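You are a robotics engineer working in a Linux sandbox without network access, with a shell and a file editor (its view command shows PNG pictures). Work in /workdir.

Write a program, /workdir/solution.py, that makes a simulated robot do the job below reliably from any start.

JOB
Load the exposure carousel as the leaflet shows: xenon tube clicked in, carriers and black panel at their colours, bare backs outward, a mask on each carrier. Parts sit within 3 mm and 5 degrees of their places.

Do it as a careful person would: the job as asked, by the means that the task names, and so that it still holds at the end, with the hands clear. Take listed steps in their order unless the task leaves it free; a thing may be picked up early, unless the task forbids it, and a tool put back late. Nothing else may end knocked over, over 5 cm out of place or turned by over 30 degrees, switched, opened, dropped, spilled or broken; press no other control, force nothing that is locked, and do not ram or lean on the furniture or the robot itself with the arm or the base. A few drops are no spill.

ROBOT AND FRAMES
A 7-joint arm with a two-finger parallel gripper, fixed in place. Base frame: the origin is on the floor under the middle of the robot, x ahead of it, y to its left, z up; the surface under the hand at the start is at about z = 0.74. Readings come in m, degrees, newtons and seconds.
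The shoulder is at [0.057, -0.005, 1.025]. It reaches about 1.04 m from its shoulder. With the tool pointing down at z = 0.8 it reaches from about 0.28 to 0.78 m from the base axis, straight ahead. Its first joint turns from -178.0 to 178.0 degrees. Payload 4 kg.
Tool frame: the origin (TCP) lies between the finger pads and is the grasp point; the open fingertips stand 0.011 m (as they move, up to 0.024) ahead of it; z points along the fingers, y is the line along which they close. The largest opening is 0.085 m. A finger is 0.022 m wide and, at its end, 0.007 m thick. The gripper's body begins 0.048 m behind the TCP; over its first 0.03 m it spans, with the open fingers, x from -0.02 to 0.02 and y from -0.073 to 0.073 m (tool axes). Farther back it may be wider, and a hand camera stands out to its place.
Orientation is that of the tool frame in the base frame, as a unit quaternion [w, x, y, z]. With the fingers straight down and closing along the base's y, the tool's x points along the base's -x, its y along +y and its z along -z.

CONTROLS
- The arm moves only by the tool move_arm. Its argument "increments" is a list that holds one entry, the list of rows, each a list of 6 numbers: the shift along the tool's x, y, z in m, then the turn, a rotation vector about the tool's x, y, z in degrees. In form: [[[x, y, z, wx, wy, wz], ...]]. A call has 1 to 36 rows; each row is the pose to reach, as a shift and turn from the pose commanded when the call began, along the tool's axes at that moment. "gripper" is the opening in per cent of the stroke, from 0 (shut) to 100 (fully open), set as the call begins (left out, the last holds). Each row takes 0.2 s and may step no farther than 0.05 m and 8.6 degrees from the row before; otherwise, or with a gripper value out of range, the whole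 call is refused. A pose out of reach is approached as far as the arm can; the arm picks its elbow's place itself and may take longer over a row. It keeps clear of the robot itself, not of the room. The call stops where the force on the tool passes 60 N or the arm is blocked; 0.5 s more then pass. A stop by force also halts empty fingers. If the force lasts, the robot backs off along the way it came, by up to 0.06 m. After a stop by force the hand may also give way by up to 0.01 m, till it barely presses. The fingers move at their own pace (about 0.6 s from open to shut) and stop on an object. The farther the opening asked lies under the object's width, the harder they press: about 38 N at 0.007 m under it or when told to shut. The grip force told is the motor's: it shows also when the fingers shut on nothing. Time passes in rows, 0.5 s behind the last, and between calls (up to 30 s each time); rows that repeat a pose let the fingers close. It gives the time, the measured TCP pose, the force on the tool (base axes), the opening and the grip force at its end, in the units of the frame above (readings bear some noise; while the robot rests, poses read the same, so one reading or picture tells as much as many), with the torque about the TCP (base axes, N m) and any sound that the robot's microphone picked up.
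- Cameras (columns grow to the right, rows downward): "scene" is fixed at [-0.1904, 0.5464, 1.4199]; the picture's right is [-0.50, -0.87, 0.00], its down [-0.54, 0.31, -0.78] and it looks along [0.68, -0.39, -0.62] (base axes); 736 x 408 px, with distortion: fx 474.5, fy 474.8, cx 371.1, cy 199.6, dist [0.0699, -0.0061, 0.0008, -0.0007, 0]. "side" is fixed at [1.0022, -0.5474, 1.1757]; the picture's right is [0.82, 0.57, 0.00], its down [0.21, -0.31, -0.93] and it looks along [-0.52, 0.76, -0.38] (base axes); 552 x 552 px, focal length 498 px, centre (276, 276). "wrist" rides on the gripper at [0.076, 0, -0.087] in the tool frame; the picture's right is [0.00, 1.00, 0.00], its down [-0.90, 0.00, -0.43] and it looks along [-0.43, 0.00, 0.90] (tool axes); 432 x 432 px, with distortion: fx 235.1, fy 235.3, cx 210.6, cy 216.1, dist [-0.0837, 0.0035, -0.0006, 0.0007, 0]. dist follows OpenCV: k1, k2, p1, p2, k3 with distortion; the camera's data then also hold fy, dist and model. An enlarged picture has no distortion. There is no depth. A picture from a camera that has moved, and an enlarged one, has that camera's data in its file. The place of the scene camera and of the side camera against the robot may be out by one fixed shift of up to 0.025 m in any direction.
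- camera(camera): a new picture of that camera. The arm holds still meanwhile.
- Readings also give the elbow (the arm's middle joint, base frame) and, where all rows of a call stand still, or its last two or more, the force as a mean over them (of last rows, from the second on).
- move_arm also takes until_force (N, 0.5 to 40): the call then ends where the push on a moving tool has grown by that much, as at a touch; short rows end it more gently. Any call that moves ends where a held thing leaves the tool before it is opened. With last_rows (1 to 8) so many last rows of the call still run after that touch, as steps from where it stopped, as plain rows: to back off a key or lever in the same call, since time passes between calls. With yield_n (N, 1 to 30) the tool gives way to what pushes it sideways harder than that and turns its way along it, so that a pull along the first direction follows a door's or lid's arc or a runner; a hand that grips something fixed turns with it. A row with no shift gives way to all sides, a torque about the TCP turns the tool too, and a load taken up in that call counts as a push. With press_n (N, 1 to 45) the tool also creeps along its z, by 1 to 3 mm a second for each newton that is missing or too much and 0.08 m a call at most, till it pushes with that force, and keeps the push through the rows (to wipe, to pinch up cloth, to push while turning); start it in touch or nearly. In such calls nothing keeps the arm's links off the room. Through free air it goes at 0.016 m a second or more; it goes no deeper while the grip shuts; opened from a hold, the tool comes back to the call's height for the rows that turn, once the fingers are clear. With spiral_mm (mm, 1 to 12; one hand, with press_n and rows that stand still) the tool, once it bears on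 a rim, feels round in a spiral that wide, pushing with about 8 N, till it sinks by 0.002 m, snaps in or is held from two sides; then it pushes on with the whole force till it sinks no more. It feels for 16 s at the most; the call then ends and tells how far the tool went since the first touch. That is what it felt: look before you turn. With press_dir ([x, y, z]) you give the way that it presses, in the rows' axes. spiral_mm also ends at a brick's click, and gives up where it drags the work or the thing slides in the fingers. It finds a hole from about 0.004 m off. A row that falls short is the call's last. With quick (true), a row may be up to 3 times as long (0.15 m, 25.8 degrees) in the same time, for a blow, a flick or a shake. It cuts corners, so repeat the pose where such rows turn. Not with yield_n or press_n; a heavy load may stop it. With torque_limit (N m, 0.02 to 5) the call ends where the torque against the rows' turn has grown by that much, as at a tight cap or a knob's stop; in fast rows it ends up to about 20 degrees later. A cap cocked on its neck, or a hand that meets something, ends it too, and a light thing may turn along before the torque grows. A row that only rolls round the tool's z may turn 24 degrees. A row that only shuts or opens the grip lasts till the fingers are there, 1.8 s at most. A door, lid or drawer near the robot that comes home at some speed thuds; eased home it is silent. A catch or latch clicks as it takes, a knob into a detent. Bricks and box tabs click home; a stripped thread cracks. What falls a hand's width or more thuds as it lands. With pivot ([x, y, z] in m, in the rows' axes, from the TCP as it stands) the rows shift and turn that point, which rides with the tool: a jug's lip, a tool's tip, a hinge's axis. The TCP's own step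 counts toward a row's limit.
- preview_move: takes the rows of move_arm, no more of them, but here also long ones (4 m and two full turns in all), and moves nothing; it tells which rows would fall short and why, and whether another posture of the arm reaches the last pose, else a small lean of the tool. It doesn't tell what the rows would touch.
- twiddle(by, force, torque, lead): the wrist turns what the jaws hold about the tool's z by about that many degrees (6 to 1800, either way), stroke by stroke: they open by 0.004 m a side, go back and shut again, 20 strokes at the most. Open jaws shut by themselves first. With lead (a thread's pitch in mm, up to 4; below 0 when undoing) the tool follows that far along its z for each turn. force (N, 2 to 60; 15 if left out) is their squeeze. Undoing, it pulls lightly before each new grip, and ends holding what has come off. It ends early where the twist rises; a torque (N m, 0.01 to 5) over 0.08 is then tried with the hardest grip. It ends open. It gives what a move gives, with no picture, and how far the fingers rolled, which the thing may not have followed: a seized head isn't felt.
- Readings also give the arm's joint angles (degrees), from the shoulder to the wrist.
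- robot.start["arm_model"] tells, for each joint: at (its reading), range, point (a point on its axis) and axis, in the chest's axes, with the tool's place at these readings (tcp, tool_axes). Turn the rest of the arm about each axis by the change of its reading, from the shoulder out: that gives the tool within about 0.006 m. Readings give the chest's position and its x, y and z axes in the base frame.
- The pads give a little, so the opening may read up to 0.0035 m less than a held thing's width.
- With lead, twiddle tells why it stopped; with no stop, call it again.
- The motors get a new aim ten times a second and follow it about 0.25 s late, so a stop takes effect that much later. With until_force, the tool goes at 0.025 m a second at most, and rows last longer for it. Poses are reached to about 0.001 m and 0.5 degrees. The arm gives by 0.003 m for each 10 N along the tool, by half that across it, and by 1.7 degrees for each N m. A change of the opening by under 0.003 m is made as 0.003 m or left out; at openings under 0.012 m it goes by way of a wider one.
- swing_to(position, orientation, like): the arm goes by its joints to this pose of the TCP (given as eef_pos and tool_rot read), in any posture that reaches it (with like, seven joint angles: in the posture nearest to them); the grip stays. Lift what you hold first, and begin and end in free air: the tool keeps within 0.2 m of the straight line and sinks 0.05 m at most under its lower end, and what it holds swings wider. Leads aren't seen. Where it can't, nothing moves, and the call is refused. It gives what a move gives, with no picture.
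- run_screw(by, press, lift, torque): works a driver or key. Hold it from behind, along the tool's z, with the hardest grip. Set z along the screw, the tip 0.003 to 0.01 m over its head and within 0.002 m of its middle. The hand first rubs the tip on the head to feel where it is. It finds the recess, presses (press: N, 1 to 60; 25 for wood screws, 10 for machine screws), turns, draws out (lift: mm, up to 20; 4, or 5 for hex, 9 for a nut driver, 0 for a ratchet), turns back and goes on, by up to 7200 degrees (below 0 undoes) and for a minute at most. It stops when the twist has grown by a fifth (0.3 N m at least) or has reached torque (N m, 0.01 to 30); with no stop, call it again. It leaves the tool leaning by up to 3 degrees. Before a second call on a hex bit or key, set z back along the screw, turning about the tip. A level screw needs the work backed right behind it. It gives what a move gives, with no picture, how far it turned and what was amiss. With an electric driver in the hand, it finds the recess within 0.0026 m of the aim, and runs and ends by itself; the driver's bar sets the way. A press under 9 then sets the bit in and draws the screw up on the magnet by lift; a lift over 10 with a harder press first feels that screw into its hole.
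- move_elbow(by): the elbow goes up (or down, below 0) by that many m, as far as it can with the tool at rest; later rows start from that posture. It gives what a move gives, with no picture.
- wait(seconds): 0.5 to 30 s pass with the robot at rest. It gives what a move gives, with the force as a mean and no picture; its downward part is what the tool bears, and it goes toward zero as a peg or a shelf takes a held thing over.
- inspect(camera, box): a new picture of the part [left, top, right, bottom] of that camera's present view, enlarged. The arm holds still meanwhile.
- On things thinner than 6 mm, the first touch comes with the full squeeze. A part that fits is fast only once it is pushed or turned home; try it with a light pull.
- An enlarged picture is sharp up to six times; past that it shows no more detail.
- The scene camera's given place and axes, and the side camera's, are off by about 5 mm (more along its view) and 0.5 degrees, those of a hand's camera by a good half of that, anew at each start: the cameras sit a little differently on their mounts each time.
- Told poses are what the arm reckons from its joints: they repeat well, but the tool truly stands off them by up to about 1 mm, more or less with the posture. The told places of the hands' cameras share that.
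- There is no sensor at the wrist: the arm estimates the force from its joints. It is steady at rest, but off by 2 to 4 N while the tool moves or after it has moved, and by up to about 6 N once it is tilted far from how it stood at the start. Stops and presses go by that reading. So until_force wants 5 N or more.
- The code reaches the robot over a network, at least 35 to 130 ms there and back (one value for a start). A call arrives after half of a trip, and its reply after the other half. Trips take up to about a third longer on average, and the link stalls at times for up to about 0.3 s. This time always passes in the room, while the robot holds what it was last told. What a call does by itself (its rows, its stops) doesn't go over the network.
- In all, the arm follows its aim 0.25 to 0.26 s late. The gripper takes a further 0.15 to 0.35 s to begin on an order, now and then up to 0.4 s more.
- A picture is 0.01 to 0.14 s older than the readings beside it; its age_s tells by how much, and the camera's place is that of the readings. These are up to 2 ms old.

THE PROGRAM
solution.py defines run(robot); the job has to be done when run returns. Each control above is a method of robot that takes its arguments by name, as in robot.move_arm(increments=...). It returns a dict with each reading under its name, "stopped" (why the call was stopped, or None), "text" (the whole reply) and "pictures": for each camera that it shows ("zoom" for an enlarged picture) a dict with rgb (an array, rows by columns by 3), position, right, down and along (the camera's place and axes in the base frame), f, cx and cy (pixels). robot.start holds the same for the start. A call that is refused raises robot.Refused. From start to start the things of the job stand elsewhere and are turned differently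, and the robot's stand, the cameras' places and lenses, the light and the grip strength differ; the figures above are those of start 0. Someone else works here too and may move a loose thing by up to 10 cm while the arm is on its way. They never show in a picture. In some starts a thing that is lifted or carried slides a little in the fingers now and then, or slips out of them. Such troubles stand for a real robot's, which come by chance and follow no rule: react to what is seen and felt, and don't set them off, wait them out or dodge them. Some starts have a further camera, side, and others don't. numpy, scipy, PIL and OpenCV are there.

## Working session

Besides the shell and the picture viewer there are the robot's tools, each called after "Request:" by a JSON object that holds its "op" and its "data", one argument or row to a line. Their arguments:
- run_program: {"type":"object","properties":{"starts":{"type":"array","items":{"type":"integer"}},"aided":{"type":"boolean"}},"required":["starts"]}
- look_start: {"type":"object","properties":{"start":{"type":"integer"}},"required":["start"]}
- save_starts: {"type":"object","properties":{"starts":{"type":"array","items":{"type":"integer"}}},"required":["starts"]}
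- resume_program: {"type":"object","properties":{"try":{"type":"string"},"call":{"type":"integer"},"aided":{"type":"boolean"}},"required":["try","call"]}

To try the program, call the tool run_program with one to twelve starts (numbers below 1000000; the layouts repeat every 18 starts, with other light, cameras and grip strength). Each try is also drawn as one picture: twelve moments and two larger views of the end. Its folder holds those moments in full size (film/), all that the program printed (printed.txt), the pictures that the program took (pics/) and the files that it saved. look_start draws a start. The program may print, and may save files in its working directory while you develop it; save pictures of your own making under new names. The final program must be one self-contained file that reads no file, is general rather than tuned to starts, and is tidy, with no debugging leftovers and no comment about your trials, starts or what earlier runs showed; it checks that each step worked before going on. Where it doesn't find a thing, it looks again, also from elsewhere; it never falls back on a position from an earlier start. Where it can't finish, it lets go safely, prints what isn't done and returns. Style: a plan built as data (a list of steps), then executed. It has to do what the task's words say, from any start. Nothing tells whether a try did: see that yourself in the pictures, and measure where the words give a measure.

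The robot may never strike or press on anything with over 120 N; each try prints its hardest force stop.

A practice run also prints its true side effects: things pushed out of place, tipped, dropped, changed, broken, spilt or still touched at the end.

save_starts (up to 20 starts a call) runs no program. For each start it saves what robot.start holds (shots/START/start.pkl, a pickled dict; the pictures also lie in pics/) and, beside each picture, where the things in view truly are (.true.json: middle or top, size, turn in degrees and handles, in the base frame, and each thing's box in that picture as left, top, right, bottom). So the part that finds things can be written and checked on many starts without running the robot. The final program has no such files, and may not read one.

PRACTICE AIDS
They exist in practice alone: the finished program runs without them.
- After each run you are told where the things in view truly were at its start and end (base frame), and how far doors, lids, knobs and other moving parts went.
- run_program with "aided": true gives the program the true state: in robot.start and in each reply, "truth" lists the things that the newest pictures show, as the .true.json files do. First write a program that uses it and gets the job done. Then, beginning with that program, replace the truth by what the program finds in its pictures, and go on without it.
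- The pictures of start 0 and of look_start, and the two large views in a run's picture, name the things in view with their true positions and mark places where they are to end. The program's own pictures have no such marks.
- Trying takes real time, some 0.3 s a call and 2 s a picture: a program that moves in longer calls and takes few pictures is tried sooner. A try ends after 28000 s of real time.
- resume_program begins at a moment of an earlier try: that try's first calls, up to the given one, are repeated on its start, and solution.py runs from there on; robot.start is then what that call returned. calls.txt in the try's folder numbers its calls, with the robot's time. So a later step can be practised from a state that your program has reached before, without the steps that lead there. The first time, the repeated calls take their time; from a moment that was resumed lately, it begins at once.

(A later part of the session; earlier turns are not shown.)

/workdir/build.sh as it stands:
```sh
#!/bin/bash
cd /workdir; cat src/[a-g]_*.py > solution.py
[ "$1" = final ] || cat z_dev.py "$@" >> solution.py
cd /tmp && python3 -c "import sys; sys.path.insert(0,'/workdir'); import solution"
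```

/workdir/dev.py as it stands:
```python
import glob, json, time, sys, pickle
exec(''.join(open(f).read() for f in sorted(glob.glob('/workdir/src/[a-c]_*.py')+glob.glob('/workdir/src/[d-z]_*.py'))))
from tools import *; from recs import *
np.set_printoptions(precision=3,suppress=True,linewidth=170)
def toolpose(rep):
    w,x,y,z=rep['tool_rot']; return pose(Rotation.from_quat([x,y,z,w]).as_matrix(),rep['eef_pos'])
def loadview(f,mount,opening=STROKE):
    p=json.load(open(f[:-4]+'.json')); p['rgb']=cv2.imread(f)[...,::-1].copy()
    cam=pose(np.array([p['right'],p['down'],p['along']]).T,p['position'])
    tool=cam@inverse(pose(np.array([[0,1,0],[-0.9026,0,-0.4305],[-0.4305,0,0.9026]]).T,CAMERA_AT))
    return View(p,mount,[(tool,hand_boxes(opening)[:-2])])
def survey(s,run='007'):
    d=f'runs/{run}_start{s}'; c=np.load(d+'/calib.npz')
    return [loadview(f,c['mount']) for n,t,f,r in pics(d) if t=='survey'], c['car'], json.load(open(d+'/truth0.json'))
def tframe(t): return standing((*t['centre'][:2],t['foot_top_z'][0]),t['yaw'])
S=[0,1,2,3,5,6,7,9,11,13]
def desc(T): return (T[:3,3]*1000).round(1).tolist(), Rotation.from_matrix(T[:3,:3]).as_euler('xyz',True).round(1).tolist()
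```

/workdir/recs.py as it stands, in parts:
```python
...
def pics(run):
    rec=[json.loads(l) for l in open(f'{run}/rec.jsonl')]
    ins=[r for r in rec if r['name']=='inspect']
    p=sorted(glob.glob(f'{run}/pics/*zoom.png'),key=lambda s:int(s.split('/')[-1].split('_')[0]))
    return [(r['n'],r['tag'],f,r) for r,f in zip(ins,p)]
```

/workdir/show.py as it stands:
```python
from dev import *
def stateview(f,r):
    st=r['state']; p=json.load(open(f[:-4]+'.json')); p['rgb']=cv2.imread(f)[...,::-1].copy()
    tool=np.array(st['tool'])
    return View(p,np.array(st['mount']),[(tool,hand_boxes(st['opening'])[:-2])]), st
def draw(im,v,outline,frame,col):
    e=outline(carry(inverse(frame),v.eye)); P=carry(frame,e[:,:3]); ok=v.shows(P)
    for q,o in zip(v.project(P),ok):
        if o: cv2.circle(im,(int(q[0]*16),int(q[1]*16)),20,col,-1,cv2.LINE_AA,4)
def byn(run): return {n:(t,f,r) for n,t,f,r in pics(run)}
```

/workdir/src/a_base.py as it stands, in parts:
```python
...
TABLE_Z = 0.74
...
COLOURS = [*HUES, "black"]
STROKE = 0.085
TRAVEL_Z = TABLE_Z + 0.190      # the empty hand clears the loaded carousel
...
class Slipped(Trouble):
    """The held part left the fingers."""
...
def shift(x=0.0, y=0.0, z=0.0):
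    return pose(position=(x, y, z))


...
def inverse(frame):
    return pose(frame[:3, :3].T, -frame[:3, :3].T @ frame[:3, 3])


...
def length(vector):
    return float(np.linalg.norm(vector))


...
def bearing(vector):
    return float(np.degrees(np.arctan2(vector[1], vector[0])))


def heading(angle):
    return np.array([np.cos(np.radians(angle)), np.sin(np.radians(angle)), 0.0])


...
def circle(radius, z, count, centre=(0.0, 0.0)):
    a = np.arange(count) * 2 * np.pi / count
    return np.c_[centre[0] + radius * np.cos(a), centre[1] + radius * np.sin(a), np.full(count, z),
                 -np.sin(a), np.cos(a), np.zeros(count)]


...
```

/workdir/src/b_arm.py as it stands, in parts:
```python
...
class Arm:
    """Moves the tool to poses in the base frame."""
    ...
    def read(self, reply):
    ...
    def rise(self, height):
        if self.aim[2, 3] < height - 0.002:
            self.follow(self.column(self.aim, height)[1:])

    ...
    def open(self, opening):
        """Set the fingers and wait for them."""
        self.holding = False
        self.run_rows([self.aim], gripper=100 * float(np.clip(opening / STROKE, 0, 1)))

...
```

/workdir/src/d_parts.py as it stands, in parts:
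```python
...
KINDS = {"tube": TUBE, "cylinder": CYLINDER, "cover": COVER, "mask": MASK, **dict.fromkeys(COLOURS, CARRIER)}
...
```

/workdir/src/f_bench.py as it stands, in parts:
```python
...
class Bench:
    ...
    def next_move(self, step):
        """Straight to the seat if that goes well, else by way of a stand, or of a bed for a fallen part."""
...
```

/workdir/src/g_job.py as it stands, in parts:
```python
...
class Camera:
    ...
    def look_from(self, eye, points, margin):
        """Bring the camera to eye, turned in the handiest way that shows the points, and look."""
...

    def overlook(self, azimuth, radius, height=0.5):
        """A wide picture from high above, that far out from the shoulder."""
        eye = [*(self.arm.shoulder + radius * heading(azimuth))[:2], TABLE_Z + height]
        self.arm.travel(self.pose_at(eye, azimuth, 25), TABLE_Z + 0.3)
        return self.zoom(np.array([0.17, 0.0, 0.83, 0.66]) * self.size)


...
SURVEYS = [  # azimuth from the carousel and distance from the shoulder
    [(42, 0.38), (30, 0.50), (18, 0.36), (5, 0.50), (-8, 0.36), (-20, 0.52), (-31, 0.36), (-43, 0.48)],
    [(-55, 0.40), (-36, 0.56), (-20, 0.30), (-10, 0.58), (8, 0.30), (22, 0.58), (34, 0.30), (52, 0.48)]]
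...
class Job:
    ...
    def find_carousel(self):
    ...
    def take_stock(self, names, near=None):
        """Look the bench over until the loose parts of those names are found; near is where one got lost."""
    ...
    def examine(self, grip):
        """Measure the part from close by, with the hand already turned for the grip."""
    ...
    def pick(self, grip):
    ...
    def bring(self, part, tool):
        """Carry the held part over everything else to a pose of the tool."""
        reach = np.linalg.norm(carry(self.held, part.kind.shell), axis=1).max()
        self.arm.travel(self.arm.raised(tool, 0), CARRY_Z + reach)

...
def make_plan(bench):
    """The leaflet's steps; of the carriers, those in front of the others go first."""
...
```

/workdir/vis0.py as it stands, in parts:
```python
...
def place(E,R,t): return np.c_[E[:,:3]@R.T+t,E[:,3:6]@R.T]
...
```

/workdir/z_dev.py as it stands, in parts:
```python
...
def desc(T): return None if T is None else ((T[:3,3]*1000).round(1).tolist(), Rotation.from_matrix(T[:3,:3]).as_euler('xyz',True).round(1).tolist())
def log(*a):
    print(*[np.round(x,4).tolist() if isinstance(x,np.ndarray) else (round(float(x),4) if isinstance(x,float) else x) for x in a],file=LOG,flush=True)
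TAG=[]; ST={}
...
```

Request:
{"op": "run_program", "data": {
  "starts": [0,1,2,3],
  "aided": true
}}

```text
start 0: the program ran to its end; ended at 517 s after 407 calls; force stops 0; side effects: none; picture: runs/009_start0/film.png
truly, at the start (base frame, m): red specimen carrier middle [0.35, 0.389, 0.81], turned -64.0 degrees; cover mask middle [0.665, 0.032, 0.759], turned 93.0 degrees; yellow specimen carrier middle [0.249, 0.413, 0.81], turned -64.0 degrees; cover mask middle [0.628, -0.066, 0.759], turned -52.0 degrees; green specimen carrier middle [0.291, 0.508, 0.81], turned -64.0 degrees; cover mask middle [0.723, -0.11, 0.759], turned -71.0 degrees; blue specimen carrier middle [0.278, 0.354, 0.81], turned -64.0 degrees; cover mask middle [0.517, 0.067, 0.759], turned 69.0 degrees; purple specimen carrier middle [0.379, 0.33, 0.81], turned -64.0 degrees; cover mask middle [0.711, -0.033, 0.759], turned 40.0 degrees; orange specimen carrier middle [0.321, 0.448, 0.81], turned -64.0 degrees; cover mask middle [0.809, -0.077, 0.759], turned -87.0 degrees; black panel middle [0.22, 0.472, 0.81], turned -64.0 degrees; filter cylinder middle [0.813, 0.173, 0.802], turned -89.0 degrees; filter cover middle [0.799, 0.047, 0.75], turned 139.0 degrees; xenon tube middle [0.308, 0.295, 0.806], turned -64.0 degrees
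truly, at the end (base frame, m): red specimen carrier middle [0.529, 0.176, 0.81], turned 135.0 degrees; cover mask middle [0.665, 0.032, 0.759], turned 93.0 degrees; yellow specimen carrier middle [0.592, 0.151, 0.81], turned -174.0 degrees; cover mask middle [0.628, -0.066, 0.759], turned -52.0 degrees; green specimen carrier middle [0.291, 0.508, 0.81], turned -64.0 degrees; cover mask middle [0.723, -0.11, 0.759], turned -71.0 degrees; blue specimen carrier middle [0.655, 0.255, 0.81], turned -70.0 degrees; cover mask middle [0.517, 0.067, 0.759], turned 69.0 degrees; purple specimen carrier middle [0.608, 0.302, 0.81], turned -19.0 degrees; cover mask middle [0.711, -0.033, 0.759], turned 40.0 degrees; orange specimen carrier middle [0.383, 0.406, 0.8], turned -38.0 degrees; cover mask middle [0.809, -0.077, 0.759], turned -87.0 degrees; black panel middle [0.507, 0.238, 0.81], turned 84.0 degrees; filter cylinder middle [0.584, 0.229, 0.812], turned 180.0 degrees; filter cover middle [0.584, 0.23, 0.877], turned 64.0 degrees; xenon tube middle [0.583, 0.23, 0.806], turned -71.0 degrees
cover to the centre: it slipped out of the fingers; looking again
orange to the orange slot: it slipped out of the fingers; looking again
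Stopped: the orange is not in sight. Not done: orange to the orange slot; green to the green slot; mask to the red slot; mask to the orange slot; mask to the yellow slot; mask to the green slot; mask to the blue slot; mask to the purple slot.

start 1: the program ran to its end; ended at 706 s after 558 calls; force stops 0; side effects: none; picture: runs/009_start1/film.png
truly, at the start (base frame, m): red specimen carrier middle [0.302, 0.515, 0.81], turned -26.0 degrees; cover mask middle [0.537, 0.099, 0.759], turned -171.0 degrees; yellow specimen carrier middle [0.208, 0.472, 0.81], turned -26.0 degrees; cover mask middle [0.737, 0.097, 0.759], turned -127.0 degrees; green specimen carrier middle [0.184, 0.572, 0.81], turned -26.0 degrees; cover mask middle [0.668, 0.103, 0.759], turned -18.0 degrees; blue specimen carrier middle [0.267, 0.443, 0.81], turned -26.0 degrees; cover mask middle [0.618, 0.221, 0.759], turned 81.0 degrees; purple specimen carrier middle [0.362, 0.486, 0.81], turned -26.0 degrees; cover mask middle [0.72, 0.226, 0.759], turned 59.0 degrees; orange specimen carrier middle [0.243, 0.543, 0.81], turned -26.0 degrees; cover mask middle [0.628, 0.008, 0.759], turned -99.0 degrees; black panel middle [0.149, 0.5, 0.81], turned -26.0 degrees; filter cylinder middle [0.662, -0.072, 0.802], turned 20.0 degrees; filter cover middle [0.504, 0.178, 0.75], turned 165.0 degrees; xenon tube middle [0.327, 0.414, 0.806], turned -26.0 degrees
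truly, at the end (base frame, m): red specimen carrier middle [0.494, 0.282, 0.81], turned 134.0 degrees; cover mask middle [0.557, 0.261, 0.785], turned -173.0 degrees; yellow specimen carrier middle [0.557, 0.26, 0.81], turned -173.0 degrees; cover mask middle [0.508, 0.4, 0.785], turned -148.0 degrees; green specimen carrier middle [0.613, 0.296, 0.81], turned -122.0 degrees; cover mask middle [0.613, 0.296, 0.785], turned 59.0 degrees; blue specimen carrier middle [0.62, 0.361, 0.81], turned -70.0 degrees; cover mask middle [0.574, 0.408, 0.785], turned -20.0 degrees; purple specimen carrier middle [0.573, 0.408, 0.81], turned -20.0 degrees; cover mask middle [0.62, 0.361, 0.785], turned -69.0 degrees; orange specimen carrier middle [0.508, 0.401, 0.81], turned 32.0 degrees; cover mask middle [0.494, 0.281, 0.785], turned -46.0 degrees; black panel middle [0.473, 0.344, 0.81], turned 84.0 degrees; filter cylinder middle [0.547, 0.336, 0.812], turned 139.0 degrees; filter cover middle [0.547, 0.337, 0.877], turned -58.0 degrees; xenon tube middle [0.548, 0.336, 0.806], turned 170.0 degrees
The carousel is loaded.

start 2: the program ran to its end; ended at 418 s after 336 calls; force stops 0; side effects: none; picture: runs/009_start2/film.png
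truly, at the start (base frame, m): red specimen carrier middle [0.351, 0.624, 0.81], turned -49.0 degrees; cover mask middle [0.498, 0.169, 0.759], turned -44.0 degrees; yellow specimen carrier middle [0.247, 0.622, 0.81], turned -49.0 degrees; cover mask middle [0.597, 0.117, 0.759], turned -141.0 degrees; green specimen carrier middle [0.265, 0.724, 0.81], turned -49.0 degrees; cover mask middle [0.661, 0.046, 0.759], turned -136.0 degrees; blue specimen carrier middle [0.29, 0.572, 0.81], turned -49.0 degrees; cover mask middle [0.369, 0.265, 0.759], turned 169.0 degrees; purple specimen carrier middle [0.394, 0.574, 0.81], turned -49.0 degrees; cover mask middle [0.431, 0.204, 0.759], turned -126.0 degrees; orange specimen carrier middle [0.308, 0.674, 0.81], turned -49.0 degrees; cover mask middle [0.761, 0.18, 0.759], turned -43.0 degrees; black panel middle [0.204, 0.672, 0.81], turned -49.0 degrees; filter cylinder middle [0.645, 0.28, 0.802], turned 1.0 degrees; filter cover middle [0.798, 0.262, 0.75], turned 108.0 degrees; xenon tube middle [0.333, 0.522, 0.806], turned -49.0 degrees
truly, at the end (base frame, m): red specimen carrier middle [0.351, 0.624, 0.81], turned -51.0 degrees; cover mask middle [0.498, 0.169, 0.759], turned -44.0 degrees; yellow specimen carrier middle [0.486, 0.331, 0.81], turned -174.0 degrees; cover mask middle [0.597, 0.117, 0.759], turned -141.0 degrees; green specimen carrier middle [0.265, 0.724, 0.81], turned -49.0 degrees; cover mask middle [0.661, 0.046, 0.759], turned -136.0 degrees; blue specimen carrier middle [0.549, 0.432, 0.81], turned -71.0 degrees; cover mask middle [0.369, 0.265, 0.759], turned 169.0 degrees; purple specimen carrier middle [0.502, 0.479, 0.81], turned -19.0 degrees; cover mask middle [0.431, 0.204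, 0.759], turned -126.0 degrees; orange specimen carrier middle [0.308, 0.674, 0.81], turned -49.0 degrees; cover mask middle [0.761, 0.18, 0.759], turned -43.0 degrees; black panel middle [0.401, 0.415, 0.81], turned 84.0 degrees; filter cylinder middle [0.478, 0.407, 0.812], turned 148.0 degrees; filter cover middle [0.479, 0.407, 0.877], turned 11.0 degrees; xenon tube middle [0.477, 0.407, 0.806], turned -20.0 degrees
red to the red slot: it slipped out of the fingers; looking again
Stopped: the red is not in sight. Not done: red to the red slot; orange to the orange slot; green to the green slot; mask to the red slot; mask to the orange slot; mask to the yellow slot; mask to the green slot; mask to the blue slot; mask to the purple slot.

start 3: the program ran to its end; ended at 316 s after 249 calls; force stops 0; side effects: none; picture: runs/009_start3/film.png
truly, at the start (base frame, m): red specimen carrier middle [0.333, 0.411, 0.81], turned -21.0 degrees; cover mask middle [0.597, 0.047, 0.759], turned 140.0 degrees; yellow specimen carrier middle [0.243, 0.359, 0.81], turned -21.0 degrees; cover mask middle [0.673, -0.103, 0.759], turned -158.0 degrees; green specimen carrier middle [0.21, 0.457, 0.81], turned -21.0 degrees; cover mask middle [0.734, -0.152, 0.759], turned 173.0 degrees; blue specimen carrier middle [0.305, 0.336, 0.81], turned -21.0 degrees; cover mask middle [0.54, 0.028, 0.759], turned 90.0 degrees; purple specimen carrier middle [0.395, 0.388, 0.81], turned -21.0 degrees; cover mask middle [0.731, -0.005, 0.759], turned 8.0 degrees; orange specimen carrier middle [0.271, 0.434, 0.81], turned -21.0 degrees; cover mask middle [0.779, -0.105, 0.759], turned 126.0 degrees; black panel middle [0.181, 0.382, 0.81], turned -21.0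 degrees; filter cylinder middle [0.762, 0.189, 0.802], turned -36.0 degrees; filter cover middle [0.844, -0.058, 0.75], turned -138.0 degrees; xenon tube middle [0.367, 0.313, 0.806], turned -21.0 degrees
truly, at the end (base frame, m): red specimen carrier middle [0.333, 0.411, 0.81], turned -21.0 degrees; cover mask middle [0.597, 0.047, 0.759], turned 140.0 degrees; yellow specimen carrier middle [0.243, 0.359, 0.81], turned -21.0 degrees; cover mask middle [0.673, -0.103, 0.759], turned -158.0 degrees; green specimen carrier middle [0.21, 0.457, 0.81], turned -21.0 degrees; cover mask middle [0.734, -0.152, 0.759], turned 173.0 degrees; blue specimen carrier middle [0.305, 0.336, 0.81], turned -21.0 degrees; cover mask middle [0.54, 0.028, 0.759], turned 90.0 degrees; purple specimen carrier middle [0.395, 0.388, 0.81], turned -21.0 degrees; cover mask middle [0.731, -0.005, 0.759], turned 8.0 degrees; orange specimen carrier middle [0.271, 0.434, 0.81], turned -21.0 degrees; cover mask middle [0.779, -0.105, 0.759], turned 126.0 degrees; black panel middle [0.508, 0.239, 0.81], turned 84.0 degrees; filter cylinder middle [0.583, 0.23, 0.812], turned 59.0 degrees; filter cover middle [0.584, 0.23, 0.877], turned -116.0 degrees; xenon tube middle [0.583, 0.23, 0.806], turned -71.0 degrees
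yellow to the yellow slot: it slipped out of the fingers; looking again
Stopped: the yellow is not in sight. Not done: yellow to the yellow slot; blue to the blue slot; green to the green slot; orange to the orange slot; red to the red slot; purple to the purple slot; mask to the red slot; mask to the orange slot; mask to the yellow slot; mask to the green slot; mask to the blue slot; mask to the purple slot.
```

```bash
cd /workdir; for s in 0 2 3; do echo start $s; grep -B3 -A0 '^!!' runs/009_start$s/log.txt | cut -c1-230 | head -n 10; done; grep -h ELBOW runs/009_start0/log.txt; grep -c move_ runs/009_start1/log.txt;  grep -v '^     ' runs/009_start1/log.txt | grep -E 'examine|sits_right|enter' | grep -v fit | sed 's/cpu.*//' | cut -c1-100
```

```text
start 0
     127 move_ 1 {'gripper': 56.5} 169.8 [0.7967, 0.047, 0.7695] [0.7, -0.8, 0.1] 0.0561 37.3 [0, 72, -14, 35, 14, 67, -5] 
     128 move_ 2  170.8 [0.7967, 0.047, 0.7695] [0.8, -0.6, -0.1] 0.0561 37.9 [0, 72, -14, 35, 14, 67, -5] 
     129 move_ 12  172.8 [0.7973, 0.0462, 0.8617] [-1.4, -0.2, -0.5] 0.048 0.1 [1, 67, -14, 27, 13, 79, -3] {'stopped': 'stopped in row 7: the held thing left the tool; the commande'}
!! 129 cover>centre/put it slipped out of the fingers
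--
     338 move_ 2  431.7 [0.3197, 0.4474, 0.8639] [-0.1, 0.4, 0.3] 0.0449 37.1 [67, 38, 12, 87, -9, 55, -26] 
     339 move_ 11  434.5 [0.3204, 0.4474, 1.0166] [-0.9, 0.2, -1.2] 0.0449 37.3 [67, 30, 13, 72, -6, 79, -28] 
     340 move_ 12  436.1 [0.4123, 0.3843, 1.0165] [-1.0, 1.8, 0.2] 0.0372 0.1 [51, 30, 6, 71, -4, 79, 22] {'stopped': 'stopped in row 6: the held thing left the tool; the commande', 'heard': 'thud'}
!! 340 orange>orange/put it slipped out of the fingers
--
start 2
     266 move_ 1 {'gripper': 43.5} 331.4 [0.3497, 0.6227, 0.8635] [-1.2, 0.3, -0.4] 0.0448 20.9 [73, 56, 18, 51, -13, 68, -19] 
     267 move_ 2  332.4 [0.3497, 0.6227, 0.8635] [-1.3, 0.3, -0.3] 0.0448 21.3 [73, 56, 18, 51, -13, 68, -19] 
     268 move_ 11  334.1 [0.3509, 0.6227, 0.9488] [-0.2, 0.5, -0.7] 0.0365 0.1 [72, 53, 18, 42, -12, 80, -20] {'stopped': 'stopped in row 7: the held thing left the tool; the commande'}
!! 268 red>red/put it slipped out of the fingers
--
     334 move_ 0 {'by': 0.2} 415.5 [0.1156, 0.2617, 1.1292] [-0.8, -0.4, 0.1] 0.0365 0.1 [53, -26, -11, 114, -12, 67, 16] {'out of reach, approached as far as the arm can': 'row 1'}
     335 move_ 6  417.4 [0.0124, 0.4454, 1.1292] [-0.7, -1.8, -1.1] 0.0359 0.0 [58, 2, -38, 95, 2, 59, -1] 
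take_stock 336 -> [('red', None)] [] cpu 1.7
!! 336 red>red the red is not in sight
start 3
     178 move_ 1 {'gripper': 43.5} 230.9 [0.2431, 0.3586, 0.8648] [-2.2, 1.5, 2.0] 0.0452 27.4 [76, 27, 18, 111, -11, 44, 17] 
     179 move_ 2  231.8 [0.2431, 0.3586, 0.8648] [-2.4, 1.6, 1.9] 0.0452 27.8 [76, 27, 18, 111, -11, 44, 17] 
     180 move_ 11  233.0 [0.2432, 0.3586, 0.9168] [-0.5, 0.4, 1.7] 0.0368 0.1 [77, 22, 19, 106, -8, 53, 14] {'stopped': 'stopped in row 4: the held thing left the tool; the commande'}
!! 180 yellow>yellow/put it slipped out of the fingers
--
     246 move_ 8  314.3 [0.2032, 0.2267, 1.1299] [1.1, -0.1, 0.1] 0.0368 0.2 [39, -25, -8, 114, -9, 66, 12] 
     248 move_ 6  316.3 [0.1704, 0.4348, 1.129] [-0.6, 0.1, 2.0] 0.0368 0.0 [45, 2, -31, 95, 1, 59, -1] 
take_stock 249 -> [('yellow', None)] [] cpu 1.6
!! 249 yellow>yellow the yellow is not in sight
ELBOW time: 3.0
453
examine 53 -> TRUE-EST [1.1, 0.5, -0.3] yaw -26.0/-26.1 tilt 0 
enter 76 -> True 
sits_right 81 -> True TRUE-EST [1.1, -0.3, 0.0] yaw 170.0/169.3 tilt 0 
examine 87 -> TRUE-EST [0.8, -1.6, 0.0] yaw 20.0/49.2 tilt 0 
enter 109 -> True 
sits_right 113 -> True TRUE-EST [1.9, -0.2, -0.5] yaw 140.0/169.3 tilt 0 
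examine 119 -> TRUE-EST [1.9, -0.2, 0.2] yaw 165.0/30.1 tilt 0 
enter 136 -> True 
sits_right 140 -> True TRUE-EST [0.8, 1.0, 2.0] yaw -56.0/169.3 tilt 0 
examine 146 -> TRUE-EST [0.6, 0.7, 0.1] yaw -26.0/-25.9 tilt 0 
enter 166 -> True 
sits_right 170 -> True TRUE-EST [1.5, -0.2, 0.0] yaw -71.0/-70.7 tilt 0 
examine 176 -> TRUE-EST [1.2, 1.0, 0.7] yaw -26.0/-25.8 tilt 0 
enter 196 -> True 
sits_right 200 -> True TRUE-EST [1.5, -0.8, 0.0] yaw -174.0/-173.6 tilt 0 
examine 206 -> TRUE-EST [1.4, 0.1, 0.1] yaw -26.0/-25.9 tilt 0 
enter 226 -> True 
sits_right 231 -> True TRUE-EST [0.8, -1.0, 0.0] yaw 84.0/83.6 tilt 0 
examine 237 -> TRUE-EST [0.9, 0.8, 0.1] yaw -26.0/-26.0 tilt 0 
enter 261 -> True 
sits_right 266 -> True TRUE-EST [0.6, -0.2, 0.0] yaw 135.0/135.0 tilt 0 
examine 272 -> TRUE-EST [1.4, 0.7, 0.0] yaw -26.0/-25.9 tilt 0 
enter 293 -> True 
sits_right 297 -> True TRUE-EST [0.8, 0.2, 0.0] yaw -19.0/-19.3 tilt 0 
examine 303 -> TRUE-EST [1.1, 0.0, -0.5] yaw -26.0/-26.7 tilt 0 
enter 323 -> True 
sits_right 328 -> True TRUE-EST [1.0, 0.6, 0.0] yaw 32.0/32.2 tilt 0 
examine 334 -> TRUE-EST [1.5, 0.2, 0.1] yaw -26.0/-25.7 tilt 0 
enter 355 -> True 
sits_right 359 -> True TRUE-EST [1.6, 0.5, 0.0] yaw -122.0/-122.1 tilt 0 
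examine 365 -> TRUE-EST [0.5, -0.2, -0.3] yaw -99.0/81.0 tilt 0 
enter 385 -> True 
sits_right 389 -> True TRUE-EST [0.2, -1.3, 0.0] yaw -46.0/134.3 tilt 0 
examine 395 -> TRUE-EST [0.3, -0.4, -0.2] yaw -127.0/53.2 tilt 0 
enter 417 -> True 
sits_right 421 -> True TRUE-EST [1.4, -0.9, 0.0] yaw -148.0/32.4 tilt 0 
examine 427 -> TRUE-EST [1.0, -0.5, -0.3] yaw -171.0/8.5 tilt 0 
enter 451 -> True 
sits_right 455 -> True TRUE-EST [2.3, 1.0, 0.0] yaw -173.0/6.2 tilt 0 
examine 461 -> TRUE-EST [0.7, -0.6, -0.2] yaw -18.0/162.1 tilt 0 
enter 485 -> True 
sits_right 489 -> True TRUE-EST [1.0, 0.1, 0.0] yaw 59.0/-121.2 tilt 0 
examine 495 -> TRUE-EST [1.0, -0.1, -0.4] yaw 59.0/58.8 tilt 0 
enter 522 -> True 
sits_right 526 -> True TRUE-EST [0.2, -0.3, 0.0] yaw -69.0/-70.0 tilt 0 
examine 532 -> TRUE-EST [0.7, 0.3, -0.4] yaw 81.0/81.3 tilt 0 
enter 553 -> True 
sits_right 557 -> True TRUE-EST [1.8, -0.3, 0.0] yaw -20.0/-19.4 tilt 0 
```

View /workdir/runs/009_start1/film.png

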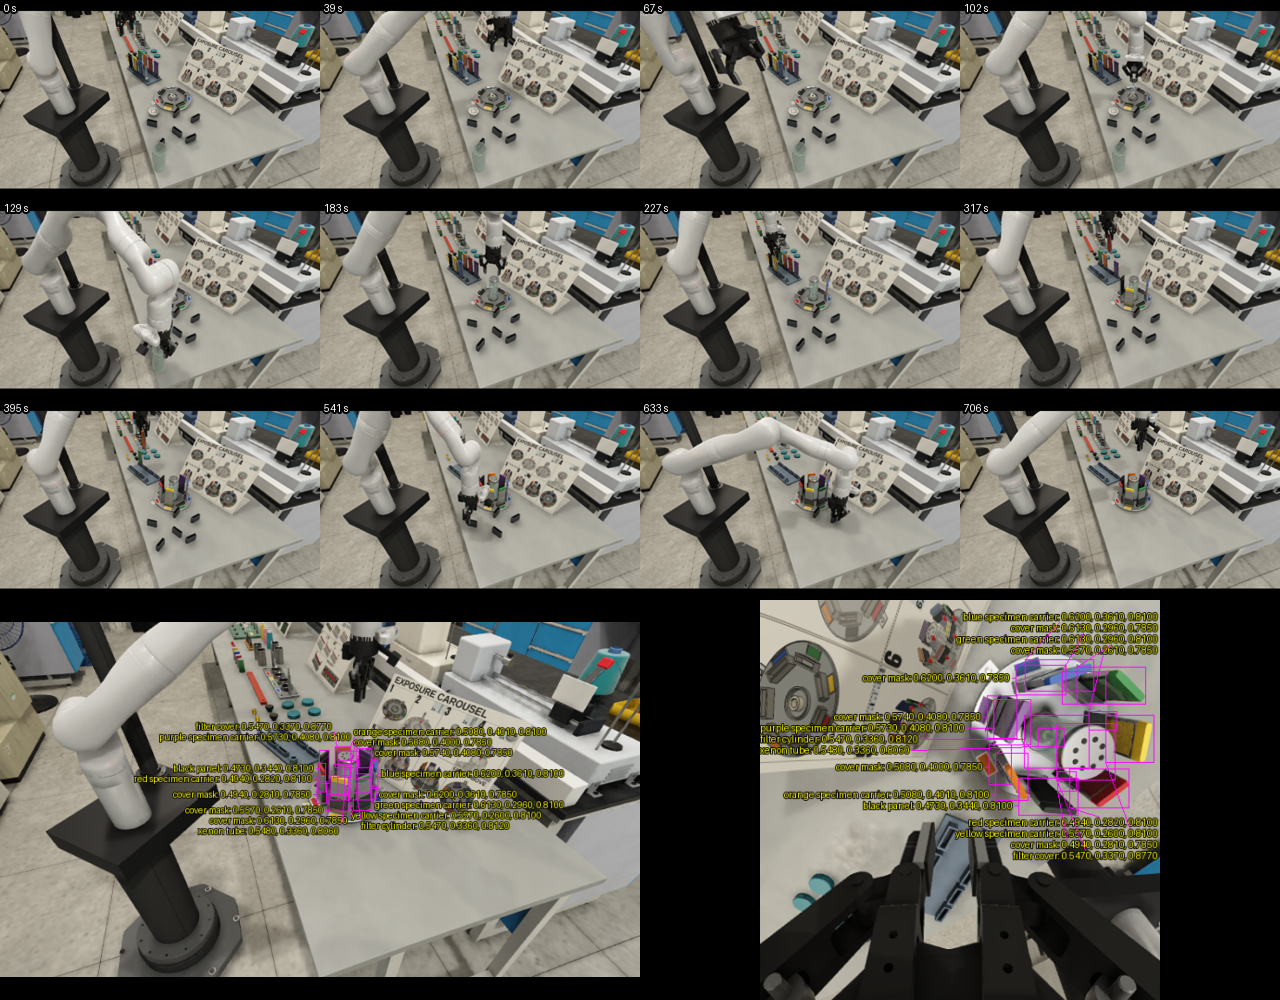

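```bash
cd /workdir && python3 - <<'E'
def sub(p,a,b):
    s=open(p).read(); assert s.count(a)==1,(p,a,s.count(a)); open(p,'w').write(s.replace(a,b))
sub('src/g_job.py','''    def overlook(self, azimuth''','''    def look_round(self, spot, radius):
        """Four pictures, from four sides, of the bench round a spot."""
        azimuth, rim = bearing(spot - self.arm.shoulder), circle(radius, TABLE_Z + 0.02, 12, spot)[:, :3]
        return [self.look_from([*(spot + 0.1 * heading(azimuth + side))[:2], TABLE_Z + 0.34], rim, 0.0)
                for side in (45, 135, 225, 315)]

    def overlook(self, azimuth''')
E
cat > x_hook.py <<'E'

DROP={'at':None}
_rr=Arm.run_rows
def _run_rows(self,poses,**o):
    if self.holding and DROP['at'] is not None and not o:
        prev=self.aim
        for i,p in enumerate(poses):
            DROP['at']-=length(p[:3,3]-prev[:3,3]); prev=p
            if DROP['at']<0:
                DROP['at']=None; log('FORCED DROP',desc(p)[0])
                if i>1: _rr(self,poses[:i-1])
                return _rr(self,poses[max(i-1,0):i+3],gripper=100*(self.opening+0.005)/STROKE)
    return _rr(self,poses,**o)
Arm.run_rows=_run_rows
E
cat > x_data.py <<'E'

def _run(robot):
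    J=Job(robot); J.find_carousel(); J.take_stock(KINDS); B=J.bench
    rng=np.random.default_rng(int(abs(B.carousel[0,3])*1e6))
    for step in make_plan(B):
        try:
            m=B.next_move(step); p=m.grip.part; p.frame=p.frame@m.grip.flip
            J.arm.open(STROKE); J.examine(m.grip); J.pick(m.grip)
            DROP['at']=rng.uniform(0.06,0.33)
            J.bring(p,shift(z=m.place.mouth+0.025)@m.place.frame@inverse(J.held))
            DROP['at']=None; J.arm.open(m.grip.opening); raise Slipped('x')
        except Slipped:
            DROP['at']=None; spot=J.arm.tool[:3,3].copy(); J.held=None; p.frame=None; p.placed=True
            J.arm.open(STROKE); TAG.append('fallen:%s:%.4f:%.4f:%.4f'%(step.part,*spot)); J.camera.look_round(spot,0.14); TAG.pop()
        except Trouble as e:
            log('skip',step,e); J.arm.rise(TRAVEL_Z)
    TAG.append('last'); az=bearing(B.carousel[:3,3]-J.arm.shoulder)
    for o,r in SURVEYS[0]: J.camera.overlook(az+o,r)
E
./build.sh x_hook.py x_data.py
```

```text
(no output)
```

Request:
{"op": "run_program", "data": {
  "starts": [5,6,7,8,9,10],
  "aided": true
}}

```text
start 5: the program ran to its end; ended at 570 s after 489 calls; force stops 0; side effects: filter glass was dropped, not set down; carrier purple was dropped, not set down; carrier yellow was dropped, not set down; carrier black was dropped, not set down; picture: runs/010_start5/film.png
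truly, at the start (base frame, m): red specimen carrier middle [0.354, 0.492, 0.81], turned -53.0 degrees; cover mask middle [0.5, 0.101, 0.759], turned -58.0 degrees; yellow specimen carrier middle [0.251, 0.496, 0.81], turned -53.0 degrees; cover mask middle [0.622, -0.065, 0.759], turned -99.0 degrees; green specimen carrier middle [0.274, 0.597, 0.81], turned -53.0 degrees; cover mask middle [0.72, 0.032, 0.759], turned -111.0 degrees; blue specimen carrier middle [0.291, 0.443, 0.81], turned -53.0 degrees; cover mask middle [0.591, 0.078, 0.759], turned -24.0 degrees; purple specimen carrier middle [0.394, 0.44, 0.81], turned -53.0 degrees; cover mask middle [0.766, 0.139, 0.759], turned 106.0 degrees; orange specimen carrier middle [0.314, 0.544, 0.81], turned -53.0 degrees; cover mask middle [0.686, -0.1, 0.759], turned -37.0 degrees; black panel middle [0.211, 0.548, 0.81], turned -53.0 degrees; filter cylinder middle [0.518, 0.418, 0.802], turned -167.0 degrees; filter cover middle [0.691, 0.185, 0.75], turned -3.0 degrees; xenon tube middle [0.331, 0.391, 0.806], turned -53.0 degrees
truly, at the end (base frame, m): red specimen carrier middle [0.354, 0.492, 0.81], turned -53.0 degrees; cover mask middle [0.167, 0.067, 0.053], turned 112.0 degrees; yellow specimen carrier middle [0.188, 0.457, 0.749], turned -40.0 degrees; cover mask middle [0.552, 0.065, 0.747], turned 157.0 degrees; green specimen carrier middle [0.277, 0.59, 0.813], turned -52.0 degrees; cover mask middle [0.724, 0.045, 0.747], turned -108.0 degrees; blue specimen carrier middle [0.286, 0.44, 0.81], turned -53.0 degrees; cover mask middle [0.657, 0.062, 0.759], turned 162.0 degrees; purple specimen carrier middle [0.502, 0.384, 0.75], turned 96.0 degrees; cover mask middle [0.779, 0.225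, 0.747], turned -165.0 degrees; orange specimen carrier middle [0.314, 0.544, 0.81], turned -52.0 degrees; cover mask middle [0.689, -0.106, 0.759], turned -35.0 degrees; black panel middle [0.359, 0.448, 0.772], turned -111.0 degrees; filter cylinder middle [0.493, 0.583, 0.767], turned -170.0 degrees; filter cover middle [0.644, 0.122, 0.75], turned -2.0 degrees; xenon tube middle [0.36, 0.449, 0.783], turned 143.0 degrees

start 6: the program ran to its end; ended at 582 s after 474 calls; force stops 0; side effects: fade mask on the floor; carrier black was dropped, not set down; filter glass was dropped, not set down; carrier purple was dropped, not set down; carrier green was dropped, not set down; picture: runs/010_start6/film.png
truly, at the start (base frame, m): red specimen carrier middle [0.439, 0.495, 0.81], turned -60.0 degrees; cover mask middle [0.61, 0.094, 0.759], turned 40.0 degrees; yellow specimen carrier middle [0.336, 0.513, 0.81], turned -60.0 degrees; cover mask middle [0.614, 0.004, 0.759], turned 129.0 degrees; green specimen carrier middle [0.373, 0.61, 0.81], turned -60.0 degrees; cover mask middle [0.841, -0.078, 0.759], turned 47.0 degrees; blue specimen carrier middle [0.369, 0.456, 0.81], turned -60.0 degrees; cover mask middle [0.742, 0.161, 0.759], turned 96.0 degrees; purple specimen carrier middle [0.471, 0.438, 0.81], turned -60.0 degrees; cover mask middle [0.804, 0.1, 0.759], turned 65.0 degrees; orange specimen carrier middle [0.406, 0.552, 0.81], turned -60.0 degrees; cover mask middle [0.713, 0.048, 0.759], turned -56.0 degrees; black panel middle [0.304, 0.57, 0.81], turned -60.0 degrees; filter cylinder middle [0.695, -0.042, 0.802], turned 6.0 degrees; filter cover middle [0.862, 0.001, 0.75], turned 42.0 degrees; xenon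 tube middle [0.401, 0.398, 0.806], turned -60.0 degrees
truly, at the end (base frame, m): red specimen carrier middle [0.438, 0.495, 0.81], turned -60.0 degrees; cover mask middle [0.6, 0.137, 0.747], turned -6.0 degrees; yellow specimen carrier middle [0.331, 0.51, 0.81], turned -60.0 degrees; cover mask middle [0.705, -0.709, 0.019], turned -36.0 degrees; green specimen carrier middle [0.373, 0.61, 0.81], turned -60.0 degrees; cover mask middle [0.836, -0.081, 0.759], turned 43.0 degrees; blue specimen carrier middle [0.369, 0.448, 0.812], turned -60.0 degrees; cover mask middle [0.698, 0.212, 0.766], turned 58.0 degrees; purple specimen carrier middle [0.471, 0.437, 0.81], turned -60.0 degrees; cover mask middle [0.816, 0.092, 0.747], turned 65.0 degrees; orange specimen carrier middle [0.406, 0.552, 0.81], turned -61.0 degrees; cover mask middle [0.655, 0.109, 0.747], turned -69.0 degrees; black panel middle [0.367, 0.526, 0.781], turned 6.0 degrees; filter cylinder middle [0.545, 0.096, 0.767], turned -92.0 degrees; filter cover middle [0.852, 0.013, 0.75], turned 42.0 degrees; xenon tube middle [0.402, 0.398, 0.806], turned -74.0 degrees

start 7: the program ran to its end; ended at 564 s after 479 calls; force stops 0; side effects: carrier red was dropped, not set down; carrier blue was dropped, not set down; carrier green was dropped, not set down; carrier black was dropped, not set down; filter top was dropped, not set down; picture: runs/010_start7/film.png
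truly, at the start (base frame, m): red specimen carrier middle [0.227, 0.515, 0.81], turned -28.0 degrees; cover mask middle [0.459, 0.148, 0.759], turned -139.0 degrees; yellow specimen carrier middle [0.131, 0.475, 0.81], turned -28.0 degrees; cover mask middle [0.403, 0.181, 0.759], turned -56.0 degrees; green specimen carrier middle [0.11, 0.576, 0.81], turned -28.0 degrees; cover mask middle [0.545, 0.075, 0.759], turned 48.0 degrees; blue specimen carrier middle [0.189, 0.444, 0.81], turned -28.0 degrees; cover mask middle [0.481, 0.238, 0.759], turned 63.0 degrees; purple specimen carrier middle [0.285, 0.484, 0.81], turned -28.0 degrees; cover mask middle [0.551, 0.179, 0.759], turned -15.0 degrees; orange specimen carrier middle [0.168, 0.546, 0.81], turned -28.0 degrees; cover mask middle [0.645, 0.088, 0.759], turned -12.0 degrees; black panel middle [0.072, 0.506, 0.81], turned -28.0 degrees; filter cylinder middle [0.624, 0.211, 0.802], turned -165.0 degrees; filter cover middle [0.628, 0.33, 0.75], turned 34.0 degrees; xenon tube middle [0.248, 0.413, 0.806], turned -28.0 degrees
truly, at the end (base frame, m): red specimen carrier middle [0.229, 0.52, 0.81], turned -28.0 degrees; cover mask middle [0.441, 0.122, 0.747], turned -143.0 degrees; yellow specimen carrier middle [0.131, 0.474, 0.81], turned -28.0 degrees; cover mask middle [0.464, 0.231, 0.747], turned -93.0 degrees; green specimen carrier middle [0.242, 0.419, 0.774], turned 14.0 degrees; cover mask middle [0.551, 0.079, 0.759], turned 54.0 degrees; blue specimen carrier middle [0.371, 0.408, 0.81], turned -21.0 degrees; cover mask middle [0.506, 0.253, 0.759], turned 76.0 degrees; purple specimen carrier middle [0.285, 0.484, 0.81], turned -27.0 degrees; cover mask middle [0.565, 0.193, 0.747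], turned 43.0 degrees; orange specimen carrier middle [0.168, 0.545, 0.81], turned -27.0 degrees; cover mask middle [0.553, -0.044, 0.747], turned 97.0 degrees; black panel middle [0.275, 0.452, 0.754], turned -113.0 degrees; filter cylinder middle [0.624, 0.212, 0.802], turned -162.0 degrees; filter cover middle [0.628, 0.33, 0.75], turned 34.0 degrees; xenon tube middle [0.332, 0.379, 0.764], turned -114.0 degrees

start 8: the program ran to its end; ended at 608 s after 526 calls; force stops 0; side effects: filter glass broken; carrier blue was dropped, not set down; carrier black was dropped, not set down; carrier green was dropped, not set down; carrier yellow was dropped, not set down; carrier red was dropped, not set down; picture: runs/010_start8/film.png
truly, at the start (base frame, m): red specimen carrier middle [0.274, 0.462, 0.81], turned -68.0 degrees; cover mask middle [0.547, 0.138, 0.759], turned 154.0 degrees; yellow specimen carrier middle [0.175, 0.493, 0.81], turned -68.0 degrees; cover mask middle [0.59, 0.027, 0.759], turned -32.0 degrees; green specimen carrier middle [0.224, 0.585, 0.81], turned -68.0 degrees; cover mask middle [0.701, 0.015, 0.759], turned -111.0 degrees; blue specimen carrier middle [0.199, 0.432, 0.81], turned -68.0 degrees; cover mask middle [0.586, 0.239, 0.759], turned 48.0 degrees; purple specimen carrier middle [0.298, 0.401, 0.81], turned -68.0 degrees; cover mask middle [0.677, 0.228, 0.759], turned 164.0 degrees; orange specimen carrier middle [0.249, 0.523, 0.81], turned -68.0 degrees; cover mask middle [0.628, 0.084, 0.759], turned 25.0 degrees; black panel middle [0.15, 0.555, 0.81], turned -68.0 degrees; filter cylinder middle [0.736, 0.1, 0.802], turned -47.0 degrees; filter cover middle [0.469, 0.093, 0.75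], turned 69.0 degrees; xenon tube middle [0.224, 0.371, 0.806], turned -68.0 degrees
truly, at the end (base frame, m): red specimen carrier middle [0.362, 0.49, 0.744], turned -48.0 degrees; cover mask middle [0.478, 0.289, 0.761], turned -171.0 degrees; yellow specimen carrier middle [0.179, 0.495, 0.81], turned -68.0 degrees; cover mask middle [0.512, 0.079, 0.757], turned -176.0 degrees; green specimen carrier middle [0.335, 0.558, 0.744], turned -76.0 degrees; cover mask middle [0.705, 0.037, 0.747], turned -143.0 degrees; blue specimen carrier middle [0.451, 0.48, 0.744], turned -63.0 degrees; cover mask middle [0.481, 0.266, 0.774], turned 142.0 degrees; purple specimen carrier middle [0.487, 0.477, 0.753], turned -41.0 degrees; cover mask middle [0.676, 0.224, 0.747], turned 140.0 degrees; orange specimen carrier middle [0.405, 0.466, 0.758], turned -117.0 degrees; cover mask middle [0.617, 0.16, 0.747], turned 3.0 degrees; black panel middle [0.281, 0.442, 0.828], turned 13.0 degrees; filter cylinder middle [-9.993, -2.276, -59.996], turned 53.0 degrees; filter cover middle [0.463, 0.083, 0.75], turned 74.0 degrees; xenon tube middle [0.321, 0.357, 0.796], turned -90.0 degrees

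start 9: the program ran to its end; ended at 573 s after 495 calls; force stops 0; side effects: fade mask on the floor; carrier yellow was dropped, not set down; carrier green was dropped, not set down; carrier blue was dropped, not set down; filter glass was dropped, not set down; carrier red was dropped, not set down; picture: runs/010_start9/film.png
truly, at the start (base frame, m): red specimen carrier middle [0.444, 0.572, 0.81], turned -55.0 degrees; cover mask middle [0.546, 0.133, 0.759], turned -128.0 degrees; yellow specimen carrier middle [0.34, 0.58, 0.81], turned -55.0 degrees; cover mask middle [0.673, 0.077, 0.759], turned 157.0 degrees; green specimen carrier middle [0.368, 0.68, 0.81], turned -55.0 degrees; cover mask middle [0.713, 0.006, 0.759], turned -27.0 degrees; blue specimen carrier middle [0.378, 0.526, 0.81], turned -55.0 degrees; cover mask middle [0.72, 0.197, 0.759], turned 30.0 degrees; purple specimen carrier middle [0.481, 0.518, 0.81], turned -55.0 degrees; cover mask middle [0.584, 0.041, 0.759], turned -78.0 degrees; orange specimen carrier middle [0.406, 0.626, 0.81], turned -55.0 degrees; cover mask middle [0.756, 0.142, 0.759], turned -98.0 degrees; black panel middle [0.303, 0.635, 0.81], turned -55.0 degrees; filter cylinder middle [0.411, 0.277, 0.802], turned -21.0 degrees; filter cover middle [0.8, 0.226, 0.75], turned -56.0 degrees; xenon tube middle [0.416, 0.472, 0.806], turned -55.0 degrees
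truly, at the end (base frame, m): red specimen carrier middle [0.432, 0.424, 0.751], turned -73.0 degrees; cover mask middle [0.538, 0.146, 0.747], turned -125.0 degrees; yellow specimen carrier middle [0.275, 0.417, 0.744], turned 28.0 degrees; cover mask middle [0.695, 0.129, 0.747], turned 173.0 degrees; green specimen carrier middle [0.372, 0.743, 0.75], turned 31.0 degrees; cover mask middle [0.526, -0.333, 0.007], turned -7.0 degrees; blue specimen carrier middle [0.339, 0.472, 0.759], turned -65.0 degrees; cover mask middle [0.678, -0.001, 0.747], turned -42.0 degrees; purple specimen carrier middle [0.793, 0.285, 0.744], turned 163.0 degrees; cover mask middle [0.563, 0.035, 0.747], turned -78.0 degrees; orange specimen carrier middle [0.377, 0.544, 0.772], turned -57.0 degrees; cover mask middle [0.749, 0.142, 0.747], turned -95.0 degrees; black panel middle [0.303, 0.635, 0.81], turned -55.0 degrees; filter cylinder middle [0.602, 0.274, 0.787], turned -79.0 degrees; filter cover middle [0.732, 0.352, 0.75], turned 46.0 degrees; xenon tube middle [0.513, 0.371, 0.806], turned -151.0 degrees

start 10: the program ran to its end; ended at 563 s after 488 calls; force stops 0; side effects: fade mask on the floor; carrier black was dropped, not set down; carrier yellow was dropped, not set down; carrier red was dropped, not set down; filter top was dropped, not set down; carrier purple was dropped, not set down; picture: runs/010_start10/film.png
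truly, at the start (base frame, m): red specimen carrier middle [0.269, 0.479, 0.81], turned -21.0 degrees; cover mask middle [0.565, 0.036, 0.759], turned -62.0 degrees; yellow specimen carrier middle [0.179, 0.427, 0.81], turned -21.0 degrees; cover mask middle [0.641, 0.046, 0.759], turned -127.0 degrees; green specimen carrier middle [0.146, 0.526, 0.81], turned -21.0 degrees; cover mask middle [0.641, -0.08, 0.759], turned -108.0 degrees; blue specimen carrier middle [0.241, 0.404, 0.81], turned -21.0 degrees; cover mask middle [0.685, 0.139, 0.759], turned -121.0 degrees; purple specimen carrier middle [0.331, 0.455, 0.81], turned -21.0 degrees; cover mask middle [0.665, -0.012, 0.759], turned 117.0 degrees; orange specimen carrier middle [0.208, 0.502, 0.81], turned -21.0 degrees; cover mask middle [0.596, -0.039, 0.759], turned 95.0 degrees; black panel middle [0.117, 0.451, 0.81], turned -21.0 degrees; filter cylinder middle [0.647, 0.247, 0.802], turned 108.0 degrees; filter cover middle [0.757, 0.067, 0.75], turned -140.0 degrees; xenon tube middle [0.302, 0.38, 0.806], turned -21.0 degrees
truly, at the end (base frame, m):
```

```bash
cd /workdir && cat > falls.py <<'E'
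from show import *
KEY={'mask':'cover mask','cover':'filter cover','cylinder':'filter cyl','tube':'xenon'}
def falls(runs):
    out=[]
    for d in runs:
        groups={}
        for n,t,f,r in pics(d):
            if 'fallen:' in t: groups.setdefault(t,[]).append((n,f,r))
        for t,g in groups.items():
            _,name,*p=t.split(':'); p=np.array(p,float); T=[x for n,f,r in g for x in (r['truth'] or []) if x['name'].startswith(KEY.get(name,name))]
            st=g[0][2]['state']
            if name=='mask':
                known=[np.array(q[1])[:3,3] for q in st['parts'] if q[0]=='mask' and q[1] is not None]
                known=[k+[0,0,.019] for k in known]+[np.array(o['true']['centre']) for o in out if o['run']==d and o['name']=='mask' and o['true']]
                T=[x for x in T if all(length(np.array(x['centre'])-k)>0.012 for k in known)]
            out.append(dict(run=d,name=name,spot=p,g=g,true=min(T,key=lambda x:length(x['centre'][:2]-p[:2])) if T else None,state=st))
    return out
if __name__=='__main__':
    F=falls(sorted(glob.glob('runs/010_*')))
    for kind in ('tube','cylinder','cover','carrier','mask'):
        L=[f for f in F if f['name']==kind or kind=='carrier' and f['name'] in COLOURS]
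        print(kind)
        for f in sorted(L,key=lambda f:f['spot'][2]):
            t=f['true']; print('  %s h%3.0f'%(f['run'][-2:],1000*(f['spot'][2]-.74)), 'lost' if not t else 'd%3.0f t%d z%d'%(1000*length(t['centre'][:2]-f['spot'][:2]),t['tilt'],1000*(t['centre'][2]-.74)),end=';')
        print()
E
python3 falls.py
```

```text
tube
  t5 h200 d 21 t24 z75;  t9 h278 d 29 t0 z66;  10 h278 d 63 t0 z56;  t8 h279 d 39 t0 z56;  t7 h279 d 24 t72 z24;  t6 h279 d  3 t0 z66;
cylinder
  t7 h224 d  1 t0 z62;  t5 h281 d192 t90 z27;  t6 h282 d166 t90 z27;  t8 h282 d10964 t87 z-60736;  t9 h282 d 71 t84 z47;  10 h283 d 97 t90 z26;
cover
  t8 h130 d 10 t0 z10;  t6 h173 d 12 t0 z10;  t7 h200 d  0 t0 z10;  10 h202 d 41 t180 z10;  t9 h204 d121 t0 z10;
carrier
  t7 h176 d  1 t0 z70;  t9 h220 d  2 t0 z70;  t5 h235 d  1 t0 z70;  t7 h235 d  2 t0 z70;  t7 h235 d  0 t0 z70;  10 h236 d 17 t18 z76;  10 h236 d  1 t0 z70;  t6 h248 d  2 t0 z70;  10 h250 d 10 t12 z75;  t5 h250 d  1 t0 z70;  t6 h262 d  2 t0 z70;  t6 h262 d  4 t0 z70;  t6 h262 d  1 t0 z70;  10 h275 d 93 t90 z4;  t5 h275 d 18 t89 z10;  t7 h275 d 75 t90 z34;  t8 h275 d 86 t90 z4;  10 h275 d111 t90 z4;  t8 h276 d 79 t90 z4;  10 h276 d  1 t0 z70;  t5 h276 d  7 t8 z72;  t8 h276 d106 t90 z4;  t9 h276 d216 t91 z10;  t7 h276 d 34 t6 z70;  10 h276 d 42 t0 z87;  t5 h276 d145 t95 z9;  t8 h276 d 34 t0 z87;  t7 h276 d 46 t90 z33;  t9 h276 d104 t111 z25;  t5 h276 d  2 t0 z70;  t8 h276 d 68 t91 z13;  t9 h276 d 95 t72 z32;  t8 h276 d  8 t8 z72;  t6 h276 d  8 t8 z72;  t7 h276 d  0 t0 z70;  t8 h277 d 57 t84 z18;  t9 h277 d205 t90 z4;  t5 h277 d 45 t90 z32;  t6 h277 d 35 t62 z41;  t9 h277 d142 t90 z4;  t9 h277 d 67 t90 z11;  t6 h277 d  3 t0 z70;
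mask
  t7 h112 d 31 t90 z7;  t5 h141 d  6 t0 z19;  t8 h142 d  4 t90 z7;  t9 h153 d 17 t90 z7;  t6 h155 d  4 t0 z19;  t5 h164 d 88 t90 z7;  t5 h168 d 66 t180 z19;  t7 h182 d  8 t0 z19;  t7 h182 d 80 t90 z7;  t6 h194 d 19 t90 z7;  t9 h196 d 23 t90 z7;  t6 h197 d 21 t125 z26;  t9 h199 d262 t90 z7;  10 h208 d 49 t90 z7;  t8 h209 d148 t90 z17;  t8 h209 d 87 t90 z7;  t9 h209 d 80 t90 z25;  10 h209 lost;  t5 h209 d 31 t90 z7;  t5 h210 d 15 t90 z7;  t6 h210 d 74 t90 z7;  t8 h210 d 81 t75 z21;  10 h210 d 36 t0 z19;  10 h210 d 97 t90 z7;  10 h210 d126 t90 z7;  t5 h210 d397 t90 z-687;  t8 h210 d 79 t90 z7;  t8 h210 d111 t94 z34;  t7 h210 d 19 t90 z7;  t9 h210 d479 t90 z-733;  t7 h211 d235 t90 z7;
```

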